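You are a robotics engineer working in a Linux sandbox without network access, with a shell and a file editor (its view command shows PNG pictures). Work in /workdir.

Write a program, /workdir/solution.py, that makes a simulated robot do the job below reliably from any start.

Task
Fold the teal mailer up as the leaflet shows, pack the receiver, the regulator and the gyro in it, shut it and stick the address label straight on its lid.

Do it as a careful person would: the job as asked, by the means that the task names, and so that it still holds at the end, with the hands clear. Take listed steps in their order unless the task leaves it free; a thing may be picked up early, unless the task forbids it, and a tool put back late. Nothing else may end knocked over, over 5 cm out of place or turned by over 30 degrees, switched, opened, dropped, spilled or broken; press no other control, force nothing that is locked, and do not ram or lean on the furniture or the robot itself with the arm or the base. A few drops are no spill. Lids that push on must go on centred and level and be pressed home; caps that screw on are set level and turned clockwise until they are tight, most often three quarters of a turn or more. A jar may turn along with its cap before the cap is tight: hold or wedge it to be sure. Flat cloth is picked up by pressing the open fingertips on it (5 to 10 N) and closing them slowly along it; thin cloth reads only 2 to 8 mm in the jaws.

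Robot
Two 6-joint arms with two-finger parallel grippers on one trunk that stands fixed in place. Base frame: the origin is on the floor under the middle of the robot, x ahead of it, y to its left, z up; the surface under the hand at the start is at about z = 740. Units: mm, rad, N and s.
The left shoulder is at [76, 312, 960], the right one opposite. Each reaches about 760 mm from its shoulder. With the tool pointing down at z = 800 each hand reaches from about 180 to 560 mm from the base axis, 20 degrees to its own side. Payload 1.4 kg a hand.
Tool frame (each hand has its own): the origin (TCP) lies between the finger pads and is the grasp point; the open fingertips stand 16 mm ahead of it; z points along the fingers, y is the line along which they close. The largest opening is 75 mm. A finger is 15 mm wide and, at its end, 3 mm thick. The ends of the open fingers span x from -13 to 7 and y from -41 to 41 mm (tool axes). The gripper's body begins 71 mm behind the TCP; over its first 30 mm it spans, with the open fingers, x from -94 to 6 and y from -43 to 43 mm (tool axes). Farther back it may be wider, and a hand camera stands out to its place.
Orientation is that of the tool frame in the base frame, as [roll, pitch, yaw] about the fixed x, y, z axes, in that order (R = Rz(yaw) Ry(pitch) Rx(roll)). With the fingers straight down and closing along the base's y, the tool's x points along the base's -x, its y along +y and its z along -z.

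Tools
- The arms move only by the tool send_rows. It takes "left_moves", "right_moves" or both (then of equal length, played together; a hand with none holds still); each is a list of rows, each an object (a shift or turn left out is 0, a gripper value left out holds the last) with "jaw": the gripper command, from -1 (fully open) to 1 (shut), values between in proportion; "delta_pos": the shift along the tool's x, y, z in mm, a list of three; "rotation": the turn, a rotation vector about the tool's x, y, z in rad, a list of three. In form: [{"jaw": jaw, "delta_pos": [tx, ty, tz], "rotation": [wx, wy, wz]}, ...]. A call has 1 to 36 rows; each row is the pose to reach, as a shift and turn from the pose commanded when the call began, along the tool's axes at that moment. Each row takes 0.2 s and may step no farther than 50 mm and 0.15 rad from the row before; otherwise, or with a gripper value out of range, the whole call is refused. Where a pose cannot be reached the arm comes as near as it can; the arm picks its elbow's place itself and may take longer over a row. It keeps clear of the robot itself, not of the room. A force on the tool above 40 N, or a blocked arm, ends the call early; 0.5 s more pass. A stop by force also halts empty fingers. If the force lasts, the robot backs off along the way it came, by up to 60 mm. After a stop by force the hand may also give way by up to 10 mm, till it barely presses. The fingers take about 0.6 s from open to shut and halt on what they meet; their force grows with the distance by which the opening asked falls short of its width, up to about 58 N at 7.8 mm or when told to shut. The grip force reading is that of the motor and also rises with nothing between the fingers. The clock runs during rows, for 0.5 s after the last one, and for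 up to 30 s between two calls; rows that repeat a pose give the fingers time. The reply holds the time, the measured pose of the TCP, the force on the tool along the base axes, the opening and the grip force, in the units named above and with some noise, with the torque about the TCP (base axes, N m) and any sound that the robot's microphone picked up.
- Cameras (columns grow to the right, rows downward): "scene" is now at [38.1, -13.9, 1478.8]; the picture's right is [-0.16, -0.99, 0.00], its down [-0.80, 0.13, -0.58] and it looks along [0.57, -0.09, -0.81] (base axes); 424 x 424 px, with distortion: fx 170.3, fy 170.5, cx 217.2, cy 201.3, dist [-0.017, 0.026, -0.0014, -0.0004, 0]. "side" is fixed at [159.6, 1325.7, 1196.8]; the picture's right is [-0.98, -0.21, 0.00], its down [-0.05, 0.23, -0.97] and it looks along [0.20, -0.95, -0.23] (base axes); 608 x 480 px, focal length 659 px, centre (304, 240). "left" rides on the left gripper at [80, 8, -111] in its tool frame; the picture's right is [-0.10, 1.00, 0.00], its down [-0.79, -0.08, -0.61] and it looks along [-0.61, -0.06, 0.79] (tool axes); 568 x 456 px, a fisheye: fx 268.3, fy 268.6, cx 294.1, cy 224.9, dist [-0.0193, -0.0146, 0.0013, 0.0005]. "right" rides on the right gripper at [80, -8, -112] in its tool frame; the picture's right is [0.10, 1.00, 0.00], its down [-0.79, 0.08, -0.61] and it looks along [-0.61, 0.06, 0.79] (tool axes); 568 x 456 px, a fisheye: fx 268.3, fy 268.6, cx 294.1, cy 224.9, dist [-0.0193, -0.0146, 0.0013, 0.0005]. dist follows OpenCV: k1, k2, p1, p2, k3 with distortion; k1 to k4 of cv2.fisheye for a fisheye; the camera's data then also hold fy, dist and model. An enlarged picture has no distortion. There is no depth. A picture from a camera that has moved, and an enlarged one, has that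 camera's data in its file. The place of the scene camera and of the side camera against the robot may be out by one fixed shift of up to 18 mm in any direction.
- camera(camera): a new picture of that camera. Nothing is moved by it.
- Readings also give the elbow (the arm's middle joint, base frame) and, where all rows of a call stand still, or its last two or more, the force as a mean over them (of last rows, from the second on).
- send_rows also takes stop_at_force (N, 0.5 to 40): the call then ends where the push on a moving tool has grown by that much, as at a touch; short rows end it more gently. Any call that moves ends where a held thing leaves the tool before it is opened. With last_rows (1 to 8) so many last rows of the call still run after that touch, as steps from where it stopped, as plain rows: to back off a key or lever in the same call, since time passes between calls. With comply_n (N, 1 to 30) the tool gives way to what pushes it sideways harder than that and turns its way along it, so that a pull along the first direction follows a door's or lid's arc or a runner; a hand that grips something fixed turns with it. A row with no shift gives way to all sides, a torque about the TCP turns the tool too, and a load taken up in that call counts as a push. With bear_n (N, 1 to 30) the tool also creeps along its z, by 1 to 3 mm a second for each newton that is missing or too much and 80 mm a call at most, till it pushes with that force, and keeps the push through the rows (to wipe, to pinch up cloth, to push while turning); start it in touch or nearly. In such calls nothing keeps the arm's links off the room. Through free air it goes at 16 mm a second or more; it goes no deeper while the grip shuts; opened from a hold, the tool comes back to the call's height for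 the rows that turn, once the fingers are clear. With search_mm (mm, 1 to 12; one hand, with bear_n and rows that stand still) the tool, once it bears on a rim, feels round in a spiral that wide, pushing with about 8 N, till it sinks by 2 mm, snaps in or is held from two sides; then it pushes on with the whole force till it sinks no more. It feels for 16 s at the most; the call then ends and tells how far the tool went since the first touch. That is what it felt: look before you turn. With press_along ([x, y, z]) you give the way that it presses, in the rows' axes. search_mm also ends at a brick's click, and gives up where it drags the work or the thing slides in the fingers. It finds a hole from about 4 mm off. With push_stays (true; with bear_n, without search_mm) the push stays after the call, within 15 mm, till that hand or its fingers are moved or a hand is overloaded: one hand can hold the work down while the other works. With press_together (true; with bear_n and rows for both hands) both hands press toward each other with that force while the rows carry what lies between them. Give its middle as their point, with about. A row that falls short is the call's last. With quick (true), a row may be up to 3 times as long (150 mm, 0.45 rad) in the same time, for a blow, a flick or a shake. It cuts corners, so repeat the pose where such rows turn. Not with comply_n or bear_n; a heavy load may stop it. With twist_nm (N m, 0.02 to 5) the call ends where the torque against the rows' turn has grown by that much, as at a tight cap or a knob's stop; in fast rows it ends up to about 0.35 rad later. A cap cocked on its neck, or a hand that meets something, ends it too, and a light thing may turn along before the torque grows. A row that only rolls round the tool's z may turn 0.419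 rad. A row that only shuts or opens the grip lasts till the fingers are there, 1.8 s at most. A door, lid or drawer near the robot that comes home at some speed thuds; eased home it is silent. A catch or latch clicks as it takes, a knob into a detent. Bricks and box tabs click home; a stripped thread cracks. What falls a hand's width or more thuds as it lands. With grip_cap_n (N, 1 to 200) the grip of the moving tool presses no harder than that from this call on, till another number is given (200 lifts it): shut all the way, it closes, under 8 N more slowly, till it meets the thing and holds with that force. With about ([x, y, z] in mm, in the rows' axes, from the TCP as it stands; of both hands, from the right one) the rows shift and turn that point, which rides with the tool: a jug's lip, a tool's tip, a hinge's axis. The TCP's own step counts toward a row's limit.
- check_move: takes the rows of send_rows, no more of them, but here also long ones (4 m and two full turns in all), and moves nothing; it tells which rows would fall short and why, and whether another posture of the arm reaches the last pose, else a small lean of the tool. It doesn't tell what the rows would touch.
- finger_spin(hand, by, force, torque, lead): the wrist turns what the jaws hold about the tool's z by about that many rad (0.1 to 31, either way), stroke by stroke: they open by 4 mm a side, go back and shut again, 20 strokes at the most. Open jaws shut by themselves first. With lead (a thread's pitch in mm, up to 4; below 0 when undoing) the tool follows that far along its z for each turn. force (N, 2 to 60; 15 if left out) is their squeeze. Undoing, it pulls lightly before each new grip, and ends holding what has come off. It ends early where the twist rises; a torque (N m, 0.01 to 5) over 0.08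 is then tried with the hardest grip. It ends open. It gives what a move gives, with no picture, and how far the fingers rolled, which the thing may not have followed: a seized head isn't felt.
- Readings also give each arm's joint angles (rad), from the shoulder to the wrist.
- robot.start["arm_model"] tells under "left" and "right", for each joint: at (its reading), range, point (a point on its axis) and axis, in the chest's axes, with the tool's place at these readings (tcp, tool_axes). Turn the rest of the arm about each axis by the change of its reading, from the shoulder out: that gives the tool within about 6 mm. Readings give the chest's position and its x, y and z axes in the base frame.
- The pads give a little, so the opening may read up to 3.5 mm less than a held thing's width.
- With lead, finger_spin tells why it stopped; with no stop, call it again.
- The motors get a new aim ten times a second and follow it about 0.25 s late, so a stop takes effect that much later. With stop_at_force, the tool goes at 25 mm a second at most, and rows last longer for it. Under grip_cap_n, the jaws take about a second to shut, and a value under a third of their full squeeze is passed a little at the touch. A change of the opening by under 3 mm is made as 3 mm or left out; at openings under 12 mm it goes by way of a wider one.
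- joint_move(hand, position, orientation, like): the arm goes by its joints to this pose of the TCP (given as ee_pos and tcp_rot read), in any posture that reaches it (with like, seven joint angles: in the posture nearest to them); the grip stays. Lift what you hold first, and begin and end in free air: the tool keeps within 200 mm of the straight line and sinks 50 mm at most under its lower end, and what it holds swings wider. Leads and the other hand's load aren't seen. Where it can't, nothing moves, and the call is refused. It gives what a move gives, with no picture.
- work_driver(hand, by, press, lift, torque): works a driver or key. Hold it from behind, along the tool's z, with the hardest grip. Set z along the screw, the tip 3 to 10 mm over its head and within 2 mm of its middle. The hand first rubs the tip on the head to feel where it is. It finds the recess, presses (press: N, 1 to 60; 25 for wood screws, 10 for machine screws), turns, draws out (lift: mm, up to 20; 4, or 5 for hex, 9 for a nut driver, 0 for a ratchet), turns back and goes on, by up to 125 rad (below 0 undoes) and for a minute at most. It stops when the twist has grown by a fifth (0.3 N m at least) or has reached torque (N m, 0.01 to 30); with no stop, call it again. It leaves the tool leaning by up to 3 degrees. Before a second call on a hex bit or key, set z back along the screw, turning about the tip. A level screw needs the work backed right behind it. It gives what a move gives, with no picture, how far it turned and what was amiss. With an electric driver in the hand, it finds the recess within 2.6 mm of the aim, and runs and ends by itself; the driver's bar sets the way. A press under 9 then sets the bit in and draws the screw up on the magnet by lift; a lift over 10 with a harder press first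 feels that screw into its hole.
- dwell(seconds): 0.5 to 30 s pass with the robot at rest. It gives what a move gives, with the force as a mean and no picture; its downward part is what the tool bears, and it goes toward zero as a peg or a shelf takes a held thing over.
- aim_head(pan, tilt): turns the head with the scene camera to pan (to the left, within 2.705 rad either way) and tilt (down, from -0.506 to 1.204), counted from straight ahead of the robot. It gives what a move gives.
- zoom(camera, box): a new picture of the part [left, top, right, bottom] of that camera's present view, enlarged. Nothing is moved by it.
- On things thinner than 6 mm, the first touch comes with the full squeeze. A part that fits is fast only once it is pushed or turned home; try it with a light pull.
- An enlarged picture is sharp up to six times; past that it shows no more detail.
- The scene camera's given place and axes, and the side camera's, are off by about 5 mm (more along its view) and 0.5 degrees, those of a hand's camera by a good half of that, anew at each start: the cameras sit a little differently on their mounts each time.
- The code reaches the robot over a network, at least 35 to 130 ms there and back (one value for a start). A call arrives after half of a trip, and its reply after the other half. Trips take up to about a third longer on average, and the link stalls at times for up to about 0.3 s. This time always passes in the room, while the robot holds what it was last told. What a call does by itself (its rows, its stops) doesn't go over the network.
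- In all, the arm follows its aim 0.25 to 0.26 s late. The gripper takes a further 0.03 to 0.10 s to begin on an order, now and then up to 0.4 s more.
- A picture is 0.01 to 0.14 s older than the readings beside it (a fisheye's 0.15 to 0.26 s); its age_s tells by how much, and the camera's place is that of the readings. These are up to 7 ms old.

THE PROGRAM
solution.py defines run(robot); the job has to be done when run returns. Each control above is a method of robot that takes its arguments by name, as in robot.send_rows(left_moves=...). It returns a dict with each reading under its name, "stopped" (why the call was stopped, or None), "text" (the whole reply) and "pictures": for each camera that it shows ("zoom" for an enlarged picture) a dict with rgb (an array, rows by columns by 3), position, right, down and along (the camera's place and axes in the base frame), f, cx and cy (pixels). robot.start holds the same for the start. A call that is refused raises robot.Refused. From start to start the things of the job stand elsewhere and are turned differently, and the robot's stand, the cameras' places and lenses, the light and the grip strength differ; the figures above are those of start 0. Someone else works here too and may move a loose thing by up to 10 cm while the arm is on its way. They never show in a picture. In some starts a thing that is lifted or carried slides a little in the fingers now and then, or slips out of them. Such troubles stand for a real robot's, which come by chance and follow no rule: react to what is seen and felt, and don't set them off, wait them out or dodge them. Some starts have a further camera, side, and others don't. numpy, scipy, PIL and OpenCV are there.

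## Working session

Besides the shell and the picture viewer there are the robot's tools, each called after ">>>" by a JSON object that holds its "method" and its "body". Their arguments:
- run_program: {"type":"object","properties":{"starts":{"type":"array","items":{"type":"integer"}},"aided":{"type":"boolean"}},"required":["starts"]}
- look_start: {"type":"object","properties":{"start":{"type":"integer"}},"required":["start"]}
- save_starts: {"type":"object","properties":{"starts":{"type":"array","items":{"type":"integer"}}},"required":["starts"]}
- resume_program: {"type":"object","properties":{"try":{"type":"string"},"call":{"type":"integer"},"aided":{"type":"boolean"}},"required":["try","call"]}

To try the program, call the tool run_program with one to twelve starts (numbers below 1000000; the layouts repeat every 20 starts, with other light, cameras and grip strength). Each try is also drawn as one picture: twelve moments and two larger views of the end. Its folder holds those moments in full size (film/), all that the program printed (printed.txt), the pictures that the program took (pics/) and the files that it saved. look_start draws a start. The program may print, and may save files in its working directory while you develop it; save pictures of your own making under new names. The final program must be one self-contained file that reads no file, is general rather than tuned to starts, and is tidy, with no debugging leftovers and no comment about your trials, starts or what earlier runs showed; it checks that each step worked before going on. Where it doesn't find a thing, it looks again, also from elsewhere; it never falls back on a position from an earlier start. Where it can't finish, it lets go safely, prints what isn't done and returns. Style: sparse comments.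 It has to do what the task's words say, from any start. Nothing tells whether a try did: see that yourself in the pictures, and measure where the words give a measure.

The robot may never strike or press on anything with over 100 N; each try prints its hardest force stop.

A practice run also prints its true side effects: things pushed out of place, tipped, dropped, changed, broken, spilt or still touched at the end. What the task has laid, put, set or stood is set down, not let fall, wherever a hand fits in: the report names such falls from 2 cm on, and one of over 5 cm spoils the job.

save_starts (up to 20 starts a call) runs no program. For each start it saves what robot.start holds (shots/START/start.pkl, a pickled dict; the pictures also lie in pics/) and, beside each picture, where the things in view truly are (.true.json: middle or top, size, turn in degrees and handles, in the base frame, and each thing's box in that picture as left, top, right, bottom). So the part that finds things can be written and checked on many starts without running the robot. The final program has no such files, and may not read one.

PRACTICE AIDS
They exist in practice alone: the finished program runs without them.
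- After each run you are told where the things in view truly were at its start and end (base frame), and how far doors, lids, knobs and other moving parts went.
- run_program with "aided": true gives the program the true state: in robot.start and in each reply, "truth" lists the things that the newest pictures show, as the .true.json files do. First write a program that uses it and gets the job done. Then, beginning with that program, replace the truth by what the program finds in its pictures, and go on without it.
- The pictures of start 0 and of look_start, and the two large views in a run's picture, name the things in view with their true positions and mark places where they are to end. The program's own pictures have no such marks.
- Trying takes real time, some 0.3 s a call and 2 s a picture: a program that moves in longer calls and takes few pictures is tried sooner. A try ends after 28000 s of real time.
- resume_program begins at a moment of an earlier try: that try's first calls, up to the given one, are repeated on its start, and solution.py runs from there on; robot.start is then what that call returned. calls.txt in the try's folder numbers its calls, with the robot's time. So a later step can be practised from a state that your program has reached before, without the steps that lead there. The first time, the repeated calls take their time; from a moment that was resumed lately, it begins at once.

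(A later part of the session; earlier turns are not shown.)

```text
truly, at the start (base frame, mm): teal mailer middle [399.0, -82.0, 741.0], turned -75.0 degrees; receiver middle [596.0, 251.0, 752.0], turned -116.0 degrees; teal mailer inside top [403.0, -81.0, 743.0], turned -75.0 degrees; regulator middle [527.0, 280.0, 753.0], turned -109.0 degrees; gyro middle [665.0, 222.0, 752.0], turned -107.0 degrees; address label middle [391.0, -485.0, 815.0], turned -70.0 degrees; sunscreen middle [315.0, 485.0, 781.0], turned -100.0 degrees; stopwatch middle [314.0, 566.0, 748.0], turned -75.0 degrees; teal mailer front wall middle [315.0, -105.0, 741.0], turned to 0.0 degrees (shut 90.0, open 0.0); teal mailer left front ear middle [285.0, 6.0, 741.0], turned to -0.0 degrees (shut 90.0, open 0.0); teal mailer right front ear middle [346.0, -215.0, 741.0], turned to -0.0 degrees (shut 90.0, open 0.0); teal mailer left outer wall middle [366.0, 39.0, 741.0], turned to -0.0 degrees (shut 90.0, open 0.0); field tray middle [445.0, 530.0, 755.0], turned 0.0 degrees; teal mailer right outer wall middle [432.0, -202.0, 741.0], turned to -0.0 degrees (shut 90.0, open 0.0); teal mailer left wall top middle [357.0, 72.0, 741.0], turned to 0.0 degrees (shut 90.0, open 0.0); teal mailer back wall middle [484.0, -58.0, 741.0], turned to -0.0 degrees (shut 90.0, open 0.0)
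truly, at the end (base frame, mm): teal mailer middle [366.0, -15.0, 741.0], turned -93.0 degrees; receiver middle [363.0, -13.0, 751.0], turned 178.0 degrees; teal mailer inside top [370.0, -15.0, 743.0], turned -93.0 degrees; regulator middle [361.0, 37.0, 752.0], turned 180.0 degrees; gyro middle [354.0, -62.0, 751.0], turned 179.0 degrees; address label middle [370.0, -18.0, 804.0], turned -91.0 degrees; sunscreen middle [315.0, 485.0, 781.0], turned -100.0 degrees; stopwatch middle [314.0, 566.0, 748.0], turned -75.0 degrees; label feeder middle [436.0, -469.0, 777.0], turned -70.0 degrees; field tray middle [445.0, 530.0, 755.0], turned 0.0 degrees; teal mailer right wall top middle [361.0, -105.0, 804.0], turned to 92.0 degrees (shut 90.0, open 0.0); teal mailer left wall top middle [370.0, 75.0, 804.0], turned to 92.9 degrees (shut 90.0, open 0.0); teal mailer right outer wall middle [361.0, -109.0, 773.0], turned to 89.6 degrees (shut 90.0, open 0.0); teal mailer left front ear middle [338.0, 76.0, 772.0], turned to 89.9 degrees (shut 90.0, open 0.0); teal mailer right inner wall middle [361.0, -101.0, 773.0], turned to 87.3 degrees (shut 90.0, open 0.0); teal mailer left outer wall middle [370.0, 78.0, 773.0], turned to 89.6 degrees (shut 90.0, open 0.0)
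truly, parts that move: teal mailer front wall turns from 90 (shut) to 0 (open) degrees: 0 at the start, 0 to 137.2 on the way, 89.4 at the end; teal mailer left front ear turns from 90 (shut) to 0 (open) degrees: -0 at the start, -4.8 to 169.3 on the way, 89.9 at the end; teal mailer right front ear turns from 90 (shut) to 0 (open) degrees: -0 at the start, -4.8 to 170.4 on the way, 89.5 at the end; teal mailer left outer wall turns from 90 (shut) to 0 (open) degrees: -0 at the start, -0.3 to 90.5 on the way, 89.6 at the end; teal mailer right outer wall turns from 90 (shut) to 0 (open) degrees: -0 at the start, -0 to 90.6 on the way, 89.6 at the end; teal mailer left wall top turns from 90 (shut) to 0 (open) degrees: 0 at the start, -0.3 to 97.8 on the way, 92.9 at the end; teal mailer back wall turns from 90 (shut) to 0 (open) degrees: -0 at the start, -0 to 149.4 on the way, 91 at the end; teal mailer right inner wall turns from 90 (shut) to 0 (open) degrees: 0 at the start, -0.1 to 103.5 on the way, 87.3 at the end

start 6: the program ran to its end; ended at 837 s after 383 calls; force stops 0; side effects: none; picture: runs/104_start6/film.png
truly, at the start (base frame, mm): teal mailer middle [279.0, -43.0, 741.0], turned -100.0 degrees; receiver middle [565.0, 332.0, 752.0], turned 102.0 degrees; teal mailer inside top [282.0, -44.0, 743.0], turned -100.0 degrees; regulator middle [637.0, 352.0, 753.0], turned 109.0 degrees; gyro middle [493.0, 312.0, 752.0], turned 111.0 degrees; address label middle [318.0, -404.0, 815.0], turned -58.0 degrees; teal mailer back wall middle [365.0, -59.0, 741.0], turned to -0.0 degrees (shut 90.0, open 0.0); teal mailer right back ear middle [343.0, -172.0, 741.0], turned to 0.0 degrees (shut 90.0, open 0.0); teal mailer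 right outer wall middle [256.0, -166.0, 741.0], turned to -0.0 degrees (shut 90.0, open 0.0); teal mailer right wall top middle [250.0, -200.0, 741.0], turned to 0.0 degrees (shut 90.0, open 0.0); teal mailer lid middle [450.0, -75.0, 741.0], turned to -0.0 degrees (shut 90.0, open 0.0); teal mailer right lid wing middle [431.0, -178.0, 741.0], turned to 0.0 degrees (shut 90.0, open 0.0); sunscreen middle [265.0, 585.0, 781.0], turned -100.0 degrees; teal mailer front wall middle [192.0, -27.0, 741.0], turned to -0.0 degrees (shut 90.0, open 0.0); teal mailer right front ear middle [172.0, -140.0, 741.0], turned to -0.0 degrees (shut 90.0, open 0.0); teal mailer right inner wall middle [243.0, -234.0, 741.0], turned to 0.0 degrees (shut 90.0, open 0.0)
truly, at the end (base frame, mm): teal mailer middle [383.0, -8.0, 741.0], turned -89.0 degrees; receiver middle [376.0, -9.0, 751.0], turned 180.0 degrees; teal mailer inside top [387.0, -8.0, 743.0], turned -89.0 degrees; regulator middle [377.0, 42.0, 752.0], turned 179.0 degrees; gyro middle [380.0, -57.0, 751.0], turned 178.0 degrees; address label middle [318.0, -404.0, 815.0], turned -58.0 degrees; teal mailer right wall top middle [385.0, -98.0, 804.0], turned to 92.5 degrees (shut 90.0, open 0.0); teal mailer left wall top middle [382.0, 82.0, 804.0], turned to 92.9 degrees (shut 90.0, open 0.0); teal mailer right outer wall middle [385.0, -101.0, 773.0], turned to 89.6 degrees (shut 90.0, open 0.0); label feeder middle [358.0, -378.0, 777.0], turned -58.0 degrees; teal mailer right front ear middle [353.0, -98.0, 772.0], turned to 89.5 degrees (shut 90.0, open 0.0); teal mailer right inner wall middle [384.0, -94.0, 773.0], turned to 86.9 degrees (shut 90.0, open 0.0); teal mailer right lid wing middle [385.0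, -87.0, 779.0], turned to 97.6 degrees (shut 90.0, open 0.0); teal mailer right back ear middle [415.0, -97.0, 771.0], turned to 89.5 degrees (shut 90.0, open 0.0); teal mailer left outer wall middle [382.0, 86.0, 773.0], turned to 89.6 degrees (shut 90.0, open 0.0); teal mailer left front ear middle [350.0, 82.0, 772.0], turned to 90.0 degrees (shut 90.0, open 0.0)
truly, parts that move: teal mailer back wall turns from 90 (shut) to 0 (open) degrees: -0 at the start, -0 to 147.8 on the way, 89.6 at the end; teal mailer right back ear turns from 90 (shut) to 0 (open) degrees: 0 at the start, -27.1 to 170.1 on the way, 89.5 at the end; teal mailer right outer wall turns from 90 (shut) to 0 (open) degrees: -0 at the start, -0 to 90.6 on the way, 89.6 at the end; teal mailer right wall top turns from 90 (shut) to 0 (open) degrees: 0 at the start, -0.1 to 98.1 on the way, 92.5 at the end; teal mailer lid turns from 90 (shut) to 0 (open) degrees: -0 at the start, -12.5 to 91.2 on the way, 91.2 at the end; teal mailer right lid wing turns from 90 (shut) to 0 (open) degrees: 0 at the start, 0 to 172 on the way, 97.6 at the end; teal mailer front wall turns from 90 (shut) to 0 (open) degrees: -0 at the start, -0 to 136.8 on the way, 89.2 at the end; teal mailer right front ear turns from 90 (shut) to 0 (open) degrees: -0 at the start, -4.2 to 170.8 on the way, 89.5 at the end
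9 Stuck('a hand ran into something')

start 8: the program ran to its end; ended at 780 s after 336 calls; force stops 0; side effects: none; picture: runs/104_start8/film.png
truly, at the start (base frame, mm): teal mailer middle [263.0, 9.0, 741.0], turned -109.0 degrees; receiver middle [463.0, 336.0, 752.0], turned 171.0 degrees; teal mailer inside top [267.0, 8.0, 743.0], turned -109.0 degrees; regulator middle [470.0, 411.0, 753.0], turned 178.0 degrees; gyro middle [455.0, 262.0, 752.0], turned -180.0 degrees; address label middle [327.0, -410.0, 815.0], turned -106.0 degrees; teal mailer right outer wall middle [222.0, -109.0, 741.0], turned to -0.0 degrees (shut 90.0, open 0.0); teal mailer right back ear middle [307.0, -128.0, 741.0], turned to 0.0 degrees (shut 90.0, open 0.0); teal mailer left inner wall middle [327.0, 193.0, 741.0], turned to 0.0 degrees (shut 90.0, open 0.0); teal mailer back wall middle [347.0, -20.0, 741.0], turned to -0.0 degrees (shut 90.0, open 0.0); teal mailer right wall top middle [211.0, -142.0, 741.0], turned to 0.0 degrees (shut 90.0, open 0.0); teal mailer left wall top middle [316.0, 160.0, 741.0], turned to 0.0 degrees (shut 90.0, open 0.0); teal mailer right front ear middle [144.0, -71.0, 741.0], turned to -0.0 degrees (shut 90.0, open 0.0); teal mailer right inner wall middle [200.0, -174.0, 741.0], turned to 0.0 degrees (shut 90.0, open 0.0); teal mailer left outer wall middle [304.0, 127.0, 741.0], turned to -0.0 degrees (shut 90.0, open 0.0); teal mailer left front ear middle [219.0, 146.0, 741.0], turned to -0.0 degrees (shut 90.0, open 0.0)
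truly, at the end (base frame, mm): teal mailer middle [389.0, -1.0, 741.0], turned -84.0 degrees; receiver middle [381.0, -1.0, 751.0], turned -177.0 degrees; teal mailer inside top [393.0, 0.0, 743.0], turned -84.0 degrees; regulator middle [375.0, 50.0, 752.0], turned -174.0 degrees; gyro middle [381.0, -52.0, 751.0], turned -177.0 degrees; address label middle [381.0, -6.0, 804.0], turned -84.0 degrees; label feeder middle [373.0, -423.0, 777.0], turned -106.0 degrees; sunscreen middle [215.0, 585.0, 781.0], turned -100.0 degrees; spares tray middle [463.0, 337.0, 746.0], turned 174.0 degrees; field tray middle [345.0, 630.0, 755.0], turned 0.0 degrees; stopwatch middle [214.0, 666.0, 748.0], turned -75.0 degrees; teal mailer right wall top middle [398.0, -91.0, 804.0], turned to 91.8 degrees (shut 90.0, open 0.0); teal mailer right outer wall middle [398.0, -94.0, 773.0], turned to 89.6 degrees (shut 90.0, open 0.0); teal mailer left wall top middle [381.0, 89.0, 804.0], turned to 93.0 degrees (shut 90.0, open 0.0); teal mailer right inner wall middle [398.0, -87.0, 773.0], turned to 87.6 degrees (shut 90.0, open 0.0); teal mailer right lid wing middle [398.0, -80.0, 779.0], turned to 95.8 degrees (shut 90.0, open 0.0)
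truly, parts that move: teal mailer right outer wall turns from 90 (shut) to 0 (open) degrees: -0 at the start, -0 to 90.6 on the way, 89.6 at the end; teal mailer right back ear turns from 90 (shut) to 0 (open) degrees: 0 at the start, -20.5 to 167.3 on the way, 89.5 at the end; teal mailer left inner wall turns from 90 (shut) to 0 (open) degrees: 0 at the start, 0 to 110.6 on the way, 86.3 at the end; teal mailer back wall turns from 90 (shut) to 0 (open) degrees: -0 at the start, -0.1 to 145.4 on the way, 90.9 at the end; teal mailer right wall top turns from 90 (shut) to 0 (open) degrees: 0 at the start, -0.1 to 98.7 on the way, 91.8 at the end; teal mailer left wall top turns from 90 (shut) to 0 (open) degrees: 0 at the start, -0.3 to 94.9 on the way, 93 at the end; teal mailer right front ear turns from 90 (shut) to 0 (open) degrees: -0 at the start, -3.1 to 164.3 on the way, 89.5 at the end; teal mailer right inner wall turns from 90 (shut) to 0 (open) degrees: 0 at the start, 0 to 109 on the way, 87.6 at the end

start 10: the program ran to its end; ended at 906 s after 396 calls; force stops 0; side effects: none; picture: runs/104_start10/film.png
truly, at the start (base frame, mm): teal mailer middle [356.0, -23.0, 741.0], turned -76.0 degrees; receiver middle [542.0, 322.0, 752.0], turned -159.0 degrees; teal mailer inside top [360.0, -22.0, 743.0], turned -76.0 degrees; regulator middle [512.0, 390.0, 753.0], turned -152.0 degrees; gyro middle [572.0, 253.0, 752.0], turned -150.0 degrees; address label middle [371.0, -451.0, 815.0], turned -122.0 degrees; sunscreen middle [315.0, 535.0, 781.0], turned -100.0 degrees; stopwatch middle [314.0, 616.0, 748.0], turned -75.0 degrees; teal mailer right front ear middle [300.0, -156.0, 741.0], turned to -0.0 degrees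 (shut 90.0, open 0.0); teal mailer front wall middle [271.0, -45.0, 741.0], turned to 0.0 degrees (shut 90.0, open 0.0); teal mailer right outer wall middle [386.0, -145.0, 741.0], turned to -0.0 degrees (shut 90.0, open 0.0); teal mailer right wall top middle [394.0, -179.0, 741.0], turned to 0.0 degrees (shut 90.0, open 0.0); field tray middle [445.0, 580.0, 755.0], turned 0.0 degrees; teal mailer right inner wall middle [403.0, -212.0, 741.0], turned to 0.0 degrees (shut 90.0, open 0.0); teal mailer right back ear middle [468.0, -114.0, 741.0], turned to 0.0 degrees (shut 90.0, open 0.0); teal mailer back wall middle [441.0, -2.0, 741.0], turned to -0.0 degrees (shut 90.0, open 0.0)
truly, at the end (base frame, mm): teal mailer middle [373.0, -10.0, 741.0], turned -91.0 degrees; receiver middle [366.0, -10.0, 751.0], turned 178.0 degrees; teal mailer inside top [377.0, -10.0, 743.0], turned -91.0 degrees; regulator middle [365.0, 38.0, 752.0], turned 178.0 degrees; gyro middle [364.0, -58.0, 751.0], turned 177.0 degrees; address label middle [374.0, -7.0, 804.0], turned -89.0 degrees; sunscreen middle [315.0, 535.0, 781.0], turned -100.0 degrees; label feeder middle [411.0, -477.0, 777.0], turned -122.0 degrees; stopwatch middle [314.0, 616.0, 748.0], turned -75.0 degrees; field tray middle [445.0, 580.0, 755.0], turned 0.0 degrees; teal mailer right wall top middle [372.0, -100.0, 804.0], turned to 92.3 degrees (shut 90.0, open 0.0); teal mailer right front ear middle [340.0, -99.0, 772.0], turned to 89.5 degrees (shut 90.0, open 0.0); teal mailer left wall top middle [375.0, 80.0, 804.0], turned to 92.7 degrees (shut 90.0, open 0.0); teal mailer right outer wall middle [372.0, -103.0, 773.0], turned to 89.6 degrees (shut 90.0, open 0.0); teal mailer left front ear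 middle [343.0, 81.0, 772.0], turned to 89.8 degrees (shut 90.0, open 0.0); teal mailer right inner wall middle [372.0, -96.0, 773.0], turned to 87.1 degrees (shut 90.0, open 0.0)
truly, parts that move: teal mailer right front ear turns from 90 (shut) to 0 (open) degrees: -0 at the start, -4.6 to 171.2 on the way, 89.5 at the end; teal mailer front wall turns from 90 (shut) to 0 (open) degrees: 0 at the start, 0 to 137.1 on the way, 89.4 at the end; teal mailer right outer wall turns from 90 (shut) to 0 (open) degrees: -0 at the start, -0 to 90.6 on the way, 89.6 at the end; teal mailer right wall top turns from 90 (shut) to 0 (open) degrees: 0 at the start, 0 to 98.1 on the way, 92.3 at the end; teal mailer right inner wall turns from 90 (shut) to 0 (open) degrees: 0 at the start, -0.1 to 109 on the way, 87.1 at the end; teal mailer right back ear turns from 90 (shut) to 0 (open) degrees: 0 at the start, -22.5 to 168.4 on the way, 89.5 at the end; teal mailer back wall turns from 90 (shut) to 0 (open) degrees: -0 at the start, -0 to 146.2 on the way, 90.9 at the end; teal mailer left inner wall turns from 90 (shut) to 0 (open) degrees: 0 at the start, -1 to 109.3 on the way, 86.6 at the end

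start 11: the program ran to its end; ended at 950 s after 433 calls; force stops 0; side effects: none; picture: runs/104_start11/film.png
truly, at the start (base frame, mm): teal mailer middle [333.0, 47.0, 741.0], turned -114.0 degrees; receiver middle [554.0, 412.0, 752.0], turned -102.0 degrees; teal mailer inside top [337.0, 45.0, 743.0], turned -114.0 degrees; regulator middle [480.0, 424.0, 753.0], turned -95.0 degrees; gyro middle [628.0, 400.0, 752.0], turned -93.0 degrees; address label middle [359.0, -356.0, 815.0], turned -70.0 degrees; sunscreen middle [265.0, 635.0, 781.0], turned -100.0 degrees; stopwatch middle [264.0, 716.0, 748.0], turned -75.0 degrees; teal mailer right outer wall middle [282.0, -67.0, 741.0], turned to -0.0 degrees (shut 90.0, open 0.0); teal mailer right front ear middle [207.0, -22.0, 741.0], turned to -0.0 degrees (shut 90.0, open 0.0); teal mailer front wall middle [253.0, 83.0, 741.0], turned to 0.0 degrees (shut 90.0, open 0.0); teal mailer right wall top middle [268.0, -99.0, 741.0], turned to 0.0 degrees (shut 90.0, open 0.0); field tray middle [395.0, 680.0, 755.0], turned 0.0 degrees; teal mailer right inner wall middle [254.0, -130.0, 741.0], turned to 0.0 degrees (shut 90.0, open 0.0); teal mailer right back ear middle [365.0, -94.0, 741.0], turned to 0.0 degrees (shut 90.0, open 0.0); teal mailer back wall middle [414.0, 11.0, 741.0], turned to -0.0 degrees (shut 90.0, open 0.0)
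truly, at the end (base frame, mm): teal mailer middle [372.0, 17.0, 741.0], turned -91.0 degrees; receiver middle [365.0, 21.0, 751.0], turned -179.0 degrees; teal mailer inside top [376.0, 17.0, 743.0], turned -91.0 degrees; regulator middle [361.0, 71.0, 752.0], turned -179.0 degrees; gyro middle [361.0, -28.0, 751.0], turned 179.0 degrees; address label middle [385.0, 19.0, 804.0], turned -90.0 degrees; label feeder middle [404.0, -340.0, 777.0], turned -69.0 degrees; sunscreen middle [265.0, 635.0, 781.0], turned -100.0 degrees; teal mailer left wall top middle [373.0, 108.0, 804.0], turned to 92.7 degrees (shut 90.0, open 0.0); teal mailer left front ear middle [341.0, 108.0, 772.0], turned to 89.8 degrees (shut 90.0, open 0.0); teal mailer left outer wall middle [373.0, 111.0, 773.0], turned to 89.6 degrees (shut 90.0, open 0.0); stopwatch middle [264.0, 716.0, 748.0], turned -75.0 degrees; teal mailer left inner wall middle [373.0, 104.0, 773.0], turned to 86.6 degrees (shut 90.0, open 0.0); teal mailer right wall top middle [371.0, -73.0, 804.0], turned to 92.3 degrees (shut 90.0, open 0.0); teal mailer left lid wing middle [374.0, 96.0, 779.0], turned to 98.3 degrees (shut 90.0, open 0.0); field tray middle [395.0, 680.0, 755.0], turned 0.0 degrees
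truly, parts that move: teal mailer right outer wall turns from 90 (shut) to 0 (open) degrees: -0 at the start, -0 to 90.6 on the way, 89.6 at the end; teal mailer right front ear turns from 90 (shut) to 0 (open) degrees: -0 at the start, -3.6 to 170.3 on the way, 89.5 at the end; teal mailer front wall turns from 90 (shut) to 0 (open) degrees: 0 at the start, 0 to 136.5 on the way, 89.4 at the end; teal mailer right wall top turns from 90 (shut) to 0 (open) degrees: 0 at the start, -0.1 to 98.1 on the way, 92.3 at the end; teal mailer right inner wall turns from 90 (shut) to 0 (open) degrees: 0 at the start, 0 to 111.2 on the way, 87 at the end; teal mailer right back ear turns from 90 (shut) to 0 (open) degrees: 0 at the start, -26.6 to 172 on the way, 89.5 at the end; teal mailer back wall turns from 90 (shut) to 0 (open) degrees: -0 at the start, -0 to 147.6 on the way, 90.9 at the end; teal mailer left front ear turns from 90 (shut) to 0 (open) degrees: -0 at the start, -3.6 to 171 on the way, 89.8 at the end

start 13: the program ran to its end; ended at 715 s after 321 calls; force stops 0; side effects: none; picture: runs/104_start13/film.png
truly, at the start (base frame, mm): teal mailer middle [349.0, -32.0, 741.0], turned -84.0 degrees; receiver middle [393.0, 412.0, 752.0], turned 109.0 degrees; teal mailer inside top [353.0, -32.0, 743.0], turned -84.0 degrees; regulator middle [462.0, 440.0, 753.0], turned 116.0 degrees; gyro middle [323.0, 383.0, 752.0], turned 118.0 degrees; address label middle [341.0, -354.0, 815.0], turned -115.0 degrees; teal mailer front wall middle [262.0, -41.0, 741.0], turned to 0.0 degrees (shut 90.0, open 0.0); teal mailer left front ear middle [252.0, 73.0, 741.0], turned to -0.0 degrees (shut 90.0, open 0.0); teal mailer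 right front ear middle [274.0, -155.0, 741.0], turned to -0.0 degrees (shut 90.0, open 0.0); teal mailer left outer wall middle [337.0, 92.0, 741.0], turned to -0.0 degrees (shut 90.0, open 0.0); teal mailer right outer wall middle [362.0, -157.0, 741.0], turned to -0.0 degrees (shut 90.0, open 0.0); teal mailer left wall top middle [334.0, 127.0, 741.0], turned to 0.0 degrees (shut 90.0, open 0.0); teal mailer back wall middle [437.0, -24.0, 741.0], turned to -0.0 degrees (shut 90.0, open 0.0); sunscreen middle [265.0, 635.0, 781.0], turned -100.0 degrees; teal mailer left back ear middle [424.0, 90.0, 741.0], turned to 0.0 degrees (shut 90.0, open 0.0); teal mailer right wall top middle [365.0, -192.0, 741.0], turned to 0.0 degrees (shut 90.0, open 0.0)
truly, at the end (base frame, mm): teal mailer middle [408.0, 1.0, 741.0], turned -90.0 degrees; receiver middle [393.0, 412.0, 752.0], turned 109.0 degrees; teal mailer inside top [412.0, 1.0, 743.0], turned -90.0 degrees; regulator middle [462.0, 440.0, 753.0], turned 116.0 degrees; gyro middle [323.0, 383.0, 752.0], turned 118.0 degrees; address label middle [341.0, -354.0, 815.0], turned -115.0 degrees; teal mailer left inner wall middle [407.0, 159.0, 790.0], turned to 56.1 degrees (shut 90.0, open 0.0); teal mailer right lid wing middle [487.0, -104.0, 858.0], turned to -0.0 degrees (shut 90.0, open 0.0); teal mailer left wall top middle [407.0, 159.0, 757.0], turned to 25.0 degrees (shut 90.0, open 0.0); teal mailer left lid wing middle [486.0, 107.0, 858.0], turned to 0.4 degrees (shut 90.0, open 0.0); teal mailer right inner wall middle [409.0, -193.0, 742.0], turned to -0.1 degrees (shut 90.0, open 0.0); teal mailer right front ear middle [345.0, -114.0, 771.0], turned to -0.7 degrees (shut 90.0, open 0.0);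 teal mailer right wall top middle [409.0, -159.0, 742.0], turned to 0.1 degrees (shut 90.0, open 0.0); label feeder middle [385.0, -375.0, 777.0], turned -115.0 degrees; teal mailer left front ear middle [369.0, 87.0, 776.0], turned to 98.1 degrees (shut 90.0, open 0.0); teal mailer left outer wall middle [407.0, 125.0, 748.0], turned to 12.6 degrees (shut 90.0, open 0.0)
truly, parts that move: teal mailer front wall turns from 90 (shut) to 0 (open) degrees: 0 at the start, 0 to 136.9 on the way, 78.1 at the end; teal mailer left front ear turns from 90 (shut) to 0 (open) degrees: -0 at the start, -4.4 to 169.2 on the way, 98.1 at the end; teal mailer right front ear turns from 90 (shut) to 0 (open) degrees: -0 at the start, -4.4 to 2.2 on the way, -0.7 at the end; teal mailer left outer wall turns from 90 (shut) to 0 (open) degrees: -0 at the start, -0.4 to 90.8 on the way, 12.6 at the end; teal mailer right outer wall turns from 90 (shut) to 0 (open) degrees: -0 at the start, -0 to 2.3 on the way, 0.2 at the end; teal mailer left wall top turns from 90 (shut) to 0 (open) degrees: 0 at the start, -1 to 66.4 on the way, 25 at the end; teal mailer back wall turns from 90 (shut) to 0 (open) degrees: -0 at the start, -0 to 145.3 on the way, 78.9 at the end; teal mailer left back ear turns from 90 (shut) to 0 (open) degrees: 0 at the start, -6.4 to 145 on the way, 83.5 at the end
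3 Stuck('the mailer is not in sight')

start 16: the program ran to its end; ended at 937 s after 416 calls; force stops 0; side effects: none; picture: runs/104_start16/film.png
truly, at the start (base frame, mm): teal mailer middle [277.0, -100.0, 741.0], turned -113.0 degrees; receiver middle [254.0, 297.0, 752.0], turned 0.0 degrees; teal mailer inside top [280.0, -101.0, 743.0], turned -113.0 degrees; regulator middle [258.0, 222.0, 753.0], turned 7.0 degrees; gyro middle [250.0, 372.0, 752.0], turned 9.0 degrees; address label middle [306.0, -448.0, 815.0], turned -115.0 degrees; teal mailer left inner wall middle [354.0, 78.0, 741.0], turned to 0.0 degrees (shut 90.0, open 0.0); teal mailer left wall top middle [340.0, 47.0, 741.0], turned to 0.0 degrees (shut 90.0, open 0.0); teal mailer back wall middle [358.0, -135.0, 741.0], turned to -0.0 degrees (shut 90.0, open 0.0); spares tray middle [254.0, 297.0, 746.0], turned 3.0 degrees; teal mailer left outer wall middle [326.0, 15.0, 741.0], turned to -0.0 degrees (shut 90.0, open 0.0); teal mailer right back ear middle [311.0, -240.0, 741.0], turned to 0.0 degrees (shut 90.0, open 0.0); teal mailer right outer wall middle [227.0, -215.0, 741.0], turned to -0.0 degrees (shut 90.0, open 0.0); teal mailer left front ear middle [243.0, 40.0, 741.0], turned to -0.0 degrees (shut 90.0, open 0.0); teal mailer front wall middle [196.0, -65.0, 741.0], turned to 0.0 degrees (shut 90.0, open 0.0); teal mailer lid middle [437.0, -169.0, 741.0], turned to -0.0 degrees (shut 90.0, open 0.0)
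truly, at the end (base frame, mm): teal mailer middle [401.0, -95.0, 741.0], turned -93.0 degrees; receiver middle [254.0, 297.0, 752.0], turned 0.0 degrees; teal mailer inside top [405.0, -95.0, 743.0], turned -93.0 degrees; regulator middle [258.0, 222.0, 753.0], turned 7.0 degrees; gyro middle [250.0, 372.0, 752.0], turned 9.0 degrees; address label middle [306.0, -448.0, 815.0], turned -115.0 degrees; teal mailer right lid wing middle [474.0, -205.0, 858.0], turned to 1.5 degrees (shut 90.0, open 0.0); teal mailer right front ear middle [332.0, -206.0, 771.0], turned to -0.5 degrees (shut 90.0, open 0.0); teal mailer right wall top middle [392.0, -255.0, 742.0], turned to -0.1 degrees (shut 90.0, open 0.0); teal mailer right outer wall middle [394.0, -220.0, 742.0], turned to 0.1 degrees (shut 90.0, open 0.0); teal mailer right back ear middle [461.0, -213.0, 770.0], turned to -10.4 degrees (shut 90.0, open 0.0); teal mailer right inner wall middle [390.0, -289.0, 742.0], turned to -0.1 degrees (shut 90.0, open 0.0); teal mailer tuck flap middle [496.0, -100.0, 938.0], turned to 0.0 degrees (shut 90.0, open 0.0); teal mailer lid middle [480.0, -100.0, 857.0], turned to 0.1 degrees (shut 90.0, open 0.0); teal mailer front wall middle [338.0, -91.0, 772.0], turned to 78.3 degrees (shut 90.0, open 0.0); teal mailer left inner wall middle [409.0, 48.0, 805.0], turned to 52.2 degrees (shut 90.0, open 0.0)
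truly, parts that move: teal mailer left inner wall turns from 90 (shut) to 0 (open) degrees: 0 at the start, -1.1 to 110.6 on the way, 52.2 at the end; teal mailer left wall top turns from 90 (shut) to 0 (open) degrees: 0 at the start, -1.4 to 71.5 on the way, 29.4 at the end; teal mailer back wall turns from 90 (shut) to 0 (open) degrees: -0 at the start, -0 to 148.4 on the way, 78.8 at the end; teal mailer left outer wall turns from 90 (shut) to 0 (open) degrees: -0 at the start, -0.2 to 90.6 on the way, 27.2 at the end; teal mailer right back ear turns from 90 (shut) to 0 (open) degrees: 0 at the start, -27.8 to 0.1 on the way, -10.4 at the end; teal mailer right outer wall turns from 90 (shut) to 0 (open) degrees: -0 at the start, -0 to 2.7 on the way, 0.1 at the end; teal mailer left front ear turns from 90 (shut) to 0 (open) degrees: -0 at the start, -5.3 to 167.2 on the way, 97.1 at the end; teal mailer front wall turns from 90 (shut) to 0 (open) degrees: 0 at the start, 0 to 137.5 on the way, 78.3 at the end
3 Stuck('the tabs of a side wall did not click')

start 18: the program ran to its end; ended at 973 s after 438 calls; force stops 0; side effects: none; picture: runs/104_start18/film.png
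truly, at the start (base frame, mm): teal mailer middle [311.0, -14.0, 741.0], turned -72.0 degrees; receiver middle [422.0, 374.0, 752.0], turned -10.0 degrees; teal mailer inside top [315.0, -13.0, 743.0], turned -72.0 degrees; regulator middle [412.0, 300.0, 753.0], turned -3.0 degrees; gyro middle [432.0, 449.0, 752.0], turned -1.0 degrees; address label middle [358.0, -368.0, 815.0], turned -70.0 degrees; teal mailer front wall middle [227.0, -40.0, 741.0], turned to 0.0 degrees (shut 90.0, open 0.0); sunscreen middle [265.0, 585.0, 781.0], turned -100.0 degrees; teal mailer right front ear middle [263.0, -150.0, 741.0], turned to -0.0 degrees (shut 90.0, open 0.0); teal mailer right outer wall middle [349.0, -133.0, 741.0], turned to -0.0 degrees (shut 90.0, open 0.0); teal mailer right wall top middle [359.0, -166.0, 741.0], turned to 0.0 degrees (shut 90.0, open 0.0); teal mailer back wall middle [395.0, 13.0, 741.0], turned to -0.0 degrees (shut 90.0, open 0.0); teal mailer left front ear middle [194.0, 69.0, 741.0], turned to -0.0 degrees (shut 90.0, open 0.0); teal mailer right back ear middle [428.0, -97.0, 741.0], turned to 0.0 degrees (shut 90.0, open 0.0); teal mailer left outer wall middle [273.0, 105.0, 741.0], turned to -0.0 degrees (shut 90.0, open 0.0); teal mailer right inner wall middle [370.0, -199.0, 741.0], turned to 0.0 degrees (shut 90.0, open 0.0)
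truly, at the end (base frame, mm): teal mailer middle [378.0, 5.0, 741.0], turned -90.0 degrees; receiver middle [370.0, 10.0, 751.0], turned 4.0 degrees; teal mailer inside top [382.0, 5.0, 743.0], turned -90.0 degrees; regulator middle [369.0, 55.0, 752.0], turned 4.0 degrees; gyro middle [369.0, -45.0, 751.0], turned -1.0 degrees; address label middle [382.0, 2.0, 804.0], turned -91.0 degrees; label feeder middle [403.0, -351.0, 777.0], turned -70.0 degrees; sunscreen middle [265.0, 585.0, 781.0], turned -100.0 degrees; spares tray middle [423.0, 374.0, 746.0], turned -7.0 degrees; stopwatch middle [264.0, 666.0, 748.0], turned -75.0 degrees; field tray middle [395.0, 630.0, 755.0], turned 0.0 degrees; teal mailer right wall top middle [378.0, -85.0, 804.0], turned to 91.6 degrees (shut 90.0, open 0.0); teal mailer left wall top middle [377.0, 95.0, 804.0], turned to 92.8 degrees (shut 90.0, open 0.0); teal mailer left front ear middle [345.0, 94.0, 772.0], turned to 89.9 degrees (shut 90.0, open 0.0); teal mailer right outer wall middle [378.0, -89.0, 773.0], turned to 89.6 degrees (shut 90.0, open 0.0); teal mailer right inner wall middle [378.0, -82.0, 773.0], turned to 87.7 degrees (shut 90.0, open 0.0)
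truly, parts that move: teal mailer front wall turns from 90 (shut) to 0 (open) degrees: 0 at the start, 0 to 136.8 on the way, 89.3 at the end; teal mailer right front ear turns from 90 (shut) to 0 (open) degrees: -0 at the start, -4.2 to 170.2 on the way, 89.5 at the end; teal mailer right outer wall turns from 90 (shut) to 0 (open) degrees: -0 at the start, -0 to 90.6 on the way, 89.6 at the end; teal mailer right wall top turns from 90 (shut) to 0 (open) degrees: 0 at the start, 0 to 98.1 on the way, 91.6 at the end; teal mailer back wall turns from 90 (shut) to 0 (open) degrees: -0 at the start, -0 to 146 on the way, 91 at the end; teal mailer left front ear turns from 90 (shut) to 0 (open) degrees: -0 at the start, -4.2 to 171.2 on the way, 89.9 at the end; teal mailer right back ear turns from 90 (shut) to 0 (open) degrees: 0 at the start, -22 to 169.3 on the way, 89.5 at the end; teal mailer left outer wall turns from 90 (shut) to 0 (open) degrees: -0 at the start, -0.3 to 90.7 on the way, 89.6 at the end

start 19: the program ran to its end; ended at 750 s after 347 calls; force stops 0; side effects: none; picture: runs/104_start19/film.png
truly, at the start (base frame, mm): teal mailer middle [281.0, 49.0, 741.0], turned -76.0 degrees; receiver middle [439.0, 394.0, 752.0], turned 28.0 degrees; teal mailer inside top [285.0, 50.0, 743.0], turned -76.0 degrees; regulator middle [477.0, 329.0, 753.0], turned 35.0 degrees; gyro middle [400.0, 458.0, 752.0], turned 37.0 degrees; address label middle [305.0, -338.0, 815.0], turned -80.0 degrees; teal mailer right outer wall middle [311.0, -73.0, 741.0], turned to -0.0 degrees (shut 90.0, open 0.0); teal mailer right front ear middle [224.0, -83.0, 741.0], turned to -0.0 degrees (shut 90.0, open 0.0); teal mailer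 front wall middle [196.0, 28.0, 741.0], turned to 0.0 degrees (shut 90.0, open 0.0); teal mailer right wall top middle [319.0, -106.0, 741.0], turned to 0.0 degrees (shut 90.0, open 0.0); teal mailer right back ear middle [393.0, -42.0, 741.0], turned to 0.0 degrees (shut 90.0, open 0.0); teal mailer back wall middle [367.0, 70.0, 741.0], turned to -0.0 degrees (shut 90.0, open 0.0); teal mailer right inner wall middle [327.0, -140.0, 741.0], turned to 0.0 degrees (shut 90.0, open 0.0); teal mailer left inner wall middle [235.0, 237.0, 741.0], turned to 0.0 degrees (shut 90.0, open 0.0); teal mailer left front ear middle [170.0, 140.0, 741.0], turned to -0.0 degrees (shut 90.0, open 0.0); teal mailer left outer wall middle [252.0, 170.0, 741.0], turned to -0.0 degrees (shut 90.0, open 0.0)
truly, at the end (base frame, mm): teal mailer middle [385.0, 22.0, 741.0], turned -87.0 degrees; receiver middle [375.0, 22.0, 751.0], turned 2.0 degrees; teal mailer inside top [389.0, 22.0, 743.0], turned -87.0 degrees; regulator middle [375.0, 72.0, 752.0], turned 3.0 degrees; gyro middle [381.0, -27.0, 751.0], turned 2.0 degrees; address label middle [389.0, 22.0, 804.0], turned -87.0 degrees; label feeder middle [353.0, -330.0, 777.0], turned -80.0 degrees; sunscreen middle [215.0, 635.0, 781.0], turned -100.0 degrees; spares tray middle [440.0, 392.0, 746.0], turned 31.0 degrees; teal mailer left wall top middle [380.0, 112.0, 804.0], turned to 92.9 degrees (shut 90.0, open 0.0); teal mailer left front ear middle [348.0, 110.0, 772.0], turned to 90.0 degrees (shut 90.0, open 0.0); teal mailer left outer wall middle [380.0, 115.0, 773.0], turned to 89.6 degrees (shut 90.0, open 0.0); field tray middle [345.0, 680.0, 755.0], turned 0.0 degrees; teal mailer left inner wall middle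 [380.0, 108.0, 773.0], turned to 86.5 degrees (shut 90.0, open 0.0); teal mailer left lid wing middle [382.0, 101.0, 779.0], turned to 97.3 degrees (shut 90.0, open 0.0); stopwatch middle [214.0, 716.0, 748.0], turned -75.0 degrees
truly, parts that move: teal mailer right outer wall turns from 90 (shut) to 0 (open) degrees: -0 at the start, -0 to 90.6 on the way, 89.6 at the end; teal mailer right front ear turns from 90 (shut) to 0 (open) degrees: -0 at the start, -5.1 to 169.1 on the way, 89.5 at the end; teal mailer front wall turns from 90 (shut) to 0 (open) degrees: 0 at the start, 0 to 137.4 on the way, 89.3 at the end; teal mailer right wall top turns from 90 (shut) to 0 (open) degrees: 0 at the start, -0.1 to 98.4 on the way, 92.3 at the end; teal mailer right back ear turns from 90 (shut) to 0 (open) degrees: 0 at the start, -25.7 to 172 on the way, 89.5 at the end; teal mailer back wall turns from 90 (shut) to 0 (open) degrees: -0 at the start, -0.1 to 147.4 on the way, 91 at the end; teal mailer right inner wall turns from 90 (shut) to 0 (open) degrees: 0 at the start, -0.1 to 109.6 on the way, 87 at the end; teal mailer left inner wall turns from 90 (shut) to 0 (open) degrees: 0 at the start, 0 to 110.1 on the way, 86.5 at the end
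```

```bash
cd /workdir; for s in 1 2 3 5 6 8 10 11 13 16 18 19; do echo "== $s: $(grep -E 'RETRY|^STAGE|Stuck:' runs/104_start$s/out.txt | tr '\n' ' ' | sed 's/STAGE /S/g')"; done; ./o 104 3 | sed -n '/STAGE 3/,$p' | head -50
```

```text
== 1: S0 S1 S2 S3 RETRY the tabs of a side wall did not click RETRY the tabs of a side wall did not click <run_path>.Stuck: the tabs of a side wall did not click 
== 2: S0 S1 S2 S3 S4 S5 S6 S7 S8 S9 RETRY the label was missed 
== 3: S0 S1 S2 S3 RETRY the mailer is not in sight <run_path>.Stuck: the mailer is not in sight <run_path>.Stuck: the mailer is not in sight 
== 5: S0 S1 S2 S3 S4 S5 S6 S7 S8 S9 
== 6: S0 S1 S2 S3 S4 S5 S6 S7 S8 S9 RETRY a hand ran into something RETRY a hand ran into something <run_path>.Stuck: a hand ran into something 
== 8: S0 S1 S2 S3 S4 S5 S6 S7 S8 S9 
== 10: S0 S1 S2 S3 S4 S5 S6 S7 S8 S9 
== 11: S0 S1 S2 S3 S4 S5 S6 S7 S8 S9 RETRY the label is not on the lid RETRY the label was missed 
== 13: S0 S1 S2 S3 RETRY the tabs of a side wall did not click RETRY the tabs of a side wall did not click <run_path>.Stuck: the mailer is not in sight 
== 16: S0 S1 S2 S3 RETRY the tabs of a side wall did not click RETRY the tabs of a side wall did not click <run_path>.Stuck: the tabs of a side wall did not click 
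== 18: S0 S1 S2 S3 S4 S5 S6 S7 S8 S9 RETRY the label is not on the lid 
== 19: S0 S1 S2 S3 S4 S5 S6 S7 S8 S9 
STAGE 3
  locate near [-3.7  0.6] -1.5 {} 105 0.66
  locate wide [10.2 -0.5] 0.3 {} 132 0.54
  locate right [-1.8  0.9] -1.0 {} 63 0.38
  locate left [-15.7   5. ] -1.7 {} 107 0.4
RETRY the mailer is not in sight
  locate near [ 1.8 -0.2] -0.1 {} 224 0.63
  locate wide [ 6.  -0.3] 0.1 {} 234 0.62
  locate right [-14.   -2.1] 1.5 {} 209 0.62
  locate left [0.1 1. ] 2.6 {} 191 0.69
Traceback (most recent call last):
  File "solution.py", line 801, in retry
    return step()
  File "solution.py", line 1534, in <lambda>
    ('the left side', lambda: self.retry(lambda: self.close_side(-1))),
                                                 ~~~~~~~~~~~~~~~^^^^
  File "solution.py", line 1137, in close_side
    self.hold_front(s)
    ~~~~~~~~~~~~~~~^^^
  File "solution.py", line 1047, in hold_front
    self.unmoved()
    ~~~~~~~~~~~~^^
  File "solution.py", line 825, in unmoved
    need(self.locate() < 15, 'the mailer has been moved')
         ~~~~~~~~~~~^^
  File "solution.py", line 733, in locate
    raise Stuck('the mailer is not in sight')
<run_path>.Stuck: the mailer is not in sight

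During handling of the above exception, another exception occurred:

Traceback (most recent call last):
  File "solution.py", line 1548, in run
    print('STAGE', k); step(); print('clock', b.reply['clock']); b.first = k + 1; b.mark()
                       ~~~~^^
  File "solution.py", line 1534, in <lambda>
    ('the left side', lambda: self.retry(lambda: self.close_side(-1))),
                              ~~~~~~~~~~^^^^^^^^^^^^^^^^^^^^^^^^^^^^^
  File "solution.py", line 805, in retry
    self.locate(*[crease for crease, angle in self.angles.items() if angle < 80])
    ~~~~~~~~~~~^^^^^^^^^^^^^^^^^^^^^^^^^^^^^^^^^^^^^^^^^^^^^^^^^^^^^^^^^^^^^^^^^^
  File "solution.py", line 733, in locate
    raise Stuck('the mailer is not in sight')
<run_path>.Stuck: the mailer is not in sight
MARK 113
```

```bash
cd /workdir && ./o 104 3 | sed -n '/STAGE 2/,/STAGE 3/p' | grep -E "locate|free" ; ./o 104 3 | sed -n '1,/STAGE 2/p' | grep -E "locate|head"; cat dev/sight.py; cat mont; ls runs/104_start3/pics | tail -14
```

```text
[77] free  r 65,-43,102 d -1,-1,1 F -1,1,-1 w75 box -1,-10,1 0 B=43 F=78
  locate near [10.2 -1.1] -3.1 {'front': 65, 'back': 38} 92 0.58
  locate wide [0.2 4. ] 0.0 {'front': 69, 'back': 39} 215 0.91
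[80] located  r 65,-43,102 d -1,-1,1 F -1,1,-1 w75 box -1,-10,1 0 B=43 F=78
[90] free  r 150,113,176 d -2,-1,0 F -1,1,0 box -1,-11,2 0 Lbe=-10 Rbe=-10
  locate near [ 8.6 -0.6] -0.2 {'front': 87, 'back': 90} 185 0.78
[92] located  r 191,-48,150 d 0,0,0 F 0,2,0 box -1,-20,2 0 Rbe=-10
head [10.7  2.9  8.7] [ 0.3 -0.3 -0.1] 296 0.9999999999966217 worst 2.8501816323916933
  locate near [ 0.1 -0.1] 0.0 {} 298 0.99
  locate near [0.1 0.1] 0.0 {} 197 0.99
  locate near [ 3.6 14.2] -3.0 {'back': 37} 275 0.91
  locate near [8.  8.5] -3.3 {'front': 26, 'back': 43} 271 0.91
[71] located  r 182,-38,152 d -1,1,-2 F -1,2,0 box -1,-11,1 0 
# ---------------------------------------------------------------- sight
# A solid is a list of prisms, each two matching rings of points. Tints are log(R/G), log(B/G).

TINTS = {'table': (0.19, -0.33), 'grey': (0, 0), 'teal': (-0.62, 0), 'green': (-0.48, -0.45),
         'blue': (-0.26, 0.38), 'yellow': (0.17, -1.2), 'white': (9, 9)}
INKS = {'teal': (-1, 0.6, 0.4), 'green': (-0.5, 1, -0.5), 'blue': (-0.7, -0.3, 1), 'yellow': (0.5, 0.5, -1), 'white': (0, 0, 0.6)}
KIND = {name: k for k, name in enumerate(TINTS)}
BEHIND = {'teal': ('table',), 'white': ('table', 'teal', 'grey')}


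def sort_colours(cam, pale=None):
    """Gives each pixel one of the kinds, with the table as the measure of cast and brightness. One kind may be pale from glare."""
    cam['soft'] = cv2.GaussianBlur(cam['rgb'].astype(np.float32), (0, 0), 0.7)
    level = np.log(cam['soft'] + 4)
    tint = level[..., ::2] - level[..., 1:2]
    wood = (np.linalg.norm(tint - TINTS['table'], axis=-1) < 0.16) & (level[..., 1] > 4)
    light = np.median(level[wood][:, 1]) if wood.sum() > 500 else 5.0
    if wood.sum() > 500:
        tint = tint - np.median(tint[wood], 0) + TINTS['table']
    kinds = np.argmin([np.min([((tint - V(*t) * k) ** 2).sum(-1) for k in (1, 0.55)[:1 + (name == pale)]], 0) for name, t in TINTS.items()], 0)
    kinds[level[..., 1] < light - 1.9] = KIND['grey']
    kinds[(kinds == KIND['grey']) & (level[..., 1] > light - 0.3)] = KIND['white']
    cam['kinds'] = kinds
    return cam


def sample(image, u, order=0, outside=-1):
    return map_coordinates(image, [u[..., 1] - 0.5, u[..., 0] - 0.5], order=order, cval=outside)


def prism(outline, height, step=5):
    corners = np.array(outline, float)
    ring = [a + (b - a) * t for a, b in zip(corners, np.roll(corners, -1, 0))
            for n in [max(int(np.linalg.norm(b - a) / step), 1)] for t in np.r_[0.001, np.arange(0.5, n) / n, 0.999]]
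    return np.array([np.c_[ring, [z] * len(ring)] for z in (0, height)])


def block(length, width, height):
    return prism(V((-1, -1), (1, -1), (1, 1), (-1, 1)) * (length / 2, width / 2), height, 3)


def paint(shape, rings):
    mask = np.zeros(shape, np.uint8)
    for ring in rings:
        cv2.fillPoly(mask, [np.round((np.clip(ring, -2000, 3000) - 0.5) * 16).astype(np.int32)], 1, shift=4)
    return mask


def silhouette(cam, solid):
    """The solid's points on its outline in a picture: their numbers, pixels and outward normals."""
    pixels = [project(cam, p) for p in solid]
    mask = paint(cam['kinds'].shape, [ring for p in pixels for ring in p])
    found, first = [], 0
    for u in pixels:
        along = np.roll(u[0], -1, 0) - np.roll(u[0], 1, 0)
        n = along[:, ::-1] * (1, -1) / (np.linalg.norm(along, axis=1, keepdims=True) + 1e-9)
        n *= np.sign((n * np.linalg.norm(along, axis=1, keepdims=True) * u[0]).sum())
        k = np.arange(len(n))
        ring = (u * n).sum(-1).argmax(0)
        found.append((first + ring * len(n) + k, u[ring, k], n))
        first += 2 * len(n)
    k, u, n = (np.concatenate(c) for c in zip(*found))
    free = (sample(mask, u + 1.6 * n, 0, 1) == 0) & (sample(mask, u + 4 * n, 0, 1) == 0)
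    return k[free], u[free], n[free]


def fit(cam, colour, model, spread, reach):
    """Moves model(x) till its outline lies on the edges of that colour, seeking them within reach (pixels).
    Gives x, its covariance, the number of points that agree and their share among those in sight."""
    spread = np.array(spread, float)
    ink = cam['soft'] @ np.float32(INKS[colour])
    behind = [KIND[k] for k in BEHIND.get(colour, ('table', 'white', 'teal', 'grey'))]
    points = lambda x: np.vstack([p.reshape(-1, 3) for p in model(x)])
    x = np.zeros(len(spread))
    for r in np.maximum(reach * V(1, 1, 0.8, 0.6, 0.4, 0.25, 0.15, 0.1, 0), 2.5):
        k, u, n = silhouette(cam, model(x))
        s = np.arange(-r - 3, r + 3.01, 0.5)
        line = u[:, None] + s[:, None] * n[:, None]
        kinds, shade = sample(cam['kinds'], line), sample(ink, line, 1)
        fall = (shade[:, 4:-8] - shade[:, 8:-4]) * (kinds[:, :-12] == KIND[colour]) * np.isin(kinds[:, 12:], behind)
        fall = fall * (1 - 0.4 * np.abs(s[6:-6]) / r)
        gap, seen = s[6:-6][fall.argmax(1)], fall.max(1, initial=0) > 4
        J = np.stack([((project(cam, points(x + e)[k]) - u) * n).sum(1) * 100 for e in np.diag(spread / 100)], 1)
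        step = np.zeros(len(x))
        for _ in range(6):
            weight = seen / ((r / 3) ** 2 + (gap - J @ step) ** 2)
            A = J.T @ (J * weight[:, None]) + np.eye(len(x))
            step = np.linalg.solve(A, J.T @ (weight * gap) - x / spread)
        x = x + step * spread
    agree = (seen & (np.abs(gap - J @ step) < 1.6)).sum()
    clash = ((kinds[:, 0] == KIND['table']) | (kinds[:, -1] == KIND[colour])).sum()
    return x, np.linalg.inv(A) * np.outer(spread, spread), agree, agree / (agree + clash + 1e-9)


def search(cam, colour, solid, centre, reach, turns, grain=3.0):
    """The shift and turn about a point that lay a solid best over that colour, within reach (mm)."""
    def shadow(P):
        d = P - cam['p']
        return (cam['p'] + d * (centre[2] - cam['p'][2]) / np.minimum(d[..., 2:], -1) - centre)[..., :2] / grain
    half = int(max(np.linalg.norm(shadow(p), axis=-1).max() for p in solid) + 6)
    wide = half + int(reach / grain)
    grid = np.stack(np.meshgrid(*[np.arange(-wide, wide) + 0.5] * 2, 0), -1)[:, :, 0] * grain + centre
    kinds = sample(cam['kinds'], project(cam, grid))
    against = [KIND[k] for k in BEHIND.get(colour, ('table', 'white', 'teal'))]
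    votes = (kinds == KIND[colour]).astype(np.float32) - np.isin(kinds, against)
    best = (-np.inf,)
    for a in np.radians(turns):
        mask = paint((2 * half, 2 * half), [half + ring for p in solid for ring in shadow(centre + (p - centre) @ rz(a).T)])
        rim = cv2.dilate(mask, np.ones((9, 9), np.uint8)) - mask
        _, score, _, where = cv2.minMaxLoc(cv2.matchTemplate(votes, mask - np.float32(rim), cv2.TM_CCORR))
        best = max(best, (score / (mask.sum() + rim.sum()), *((V(*where) + half - wide) * grain), a))
    return V(*best[1:3], 0), best[3], best[0]


CARDS = {name: prism(panel[3], CARD) for name, panel in PANELS.items()}


def mailer(O, M, angles):
    return [CARDS[name] @ (M @ R).T + (O + M @ t) for name, (R, t) in fold(angles).items()]


#!/usr/bin/env python3
import sys,glob
from PIL import Image, ImageDraw
# mont run cols size n1 n2 ...   (numbers of pics, or all)
run=sorted(glob.glob(f'/workdir/runs/{int(sys.argv[1]):03d}_*'))[0] if sys.argv[1].isdigit() else sys.argv[1]
cols=int(sys.argv[2]); W=int(sys.argv[3]); fs=[]
for a in sys.argv[4:] or ['all']:
    if a=='all': fs+=[f for f in sorted(glob.glob(run+'/pics/*.png')) if '/000_' not in f]
    elif '-' in a and a.replace('-','').isdigit():
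        lo,hi=map(int,a.split('-'))
        for n in range(lo,hi+1): fs+=sorted(glob.glob(run+f'/pics/{n:03d}_*.png'))
    elif a.isdigit(): fs+=sorted(glob.glob(run+f'/pics/{int(a):03d}_*.png'))
    else: fs+=sorted(glob.glob(run+'/'+a))
ims=[Image.open(f).convert('RGB') for f in fs]
ims=[m.resize((W,int(m.size[1]*W/m.size[0])),Image.LANCZOS) for m in ims]
H=max(m.size[1] for m in ims); rows=(len(ims)+cols-1)//cols
o=Image.new('RGB',(W*min(cols,len(ims)),H*rows))
for i,(m,f) in enumerate(zip(ims,fs)):
    ImageDraw.Draw(m).text((3,3),f.split('/')[-1][:-4],fill=(255,0,0)); o.paste(m,((i%cols)*W,(i//cols)*H))
o.save('/workdir/pics/a.png'); print(o.size,len(ims))
121_right.json
121_right.png
122_left.json
122_left.png
131_zoom.json
131_zoom.png
132_zoom.json
132_zoom.png
133_zoom.json
133_zoom.png
134_right.json
134_right.png
135_left.json
135_left.png
```

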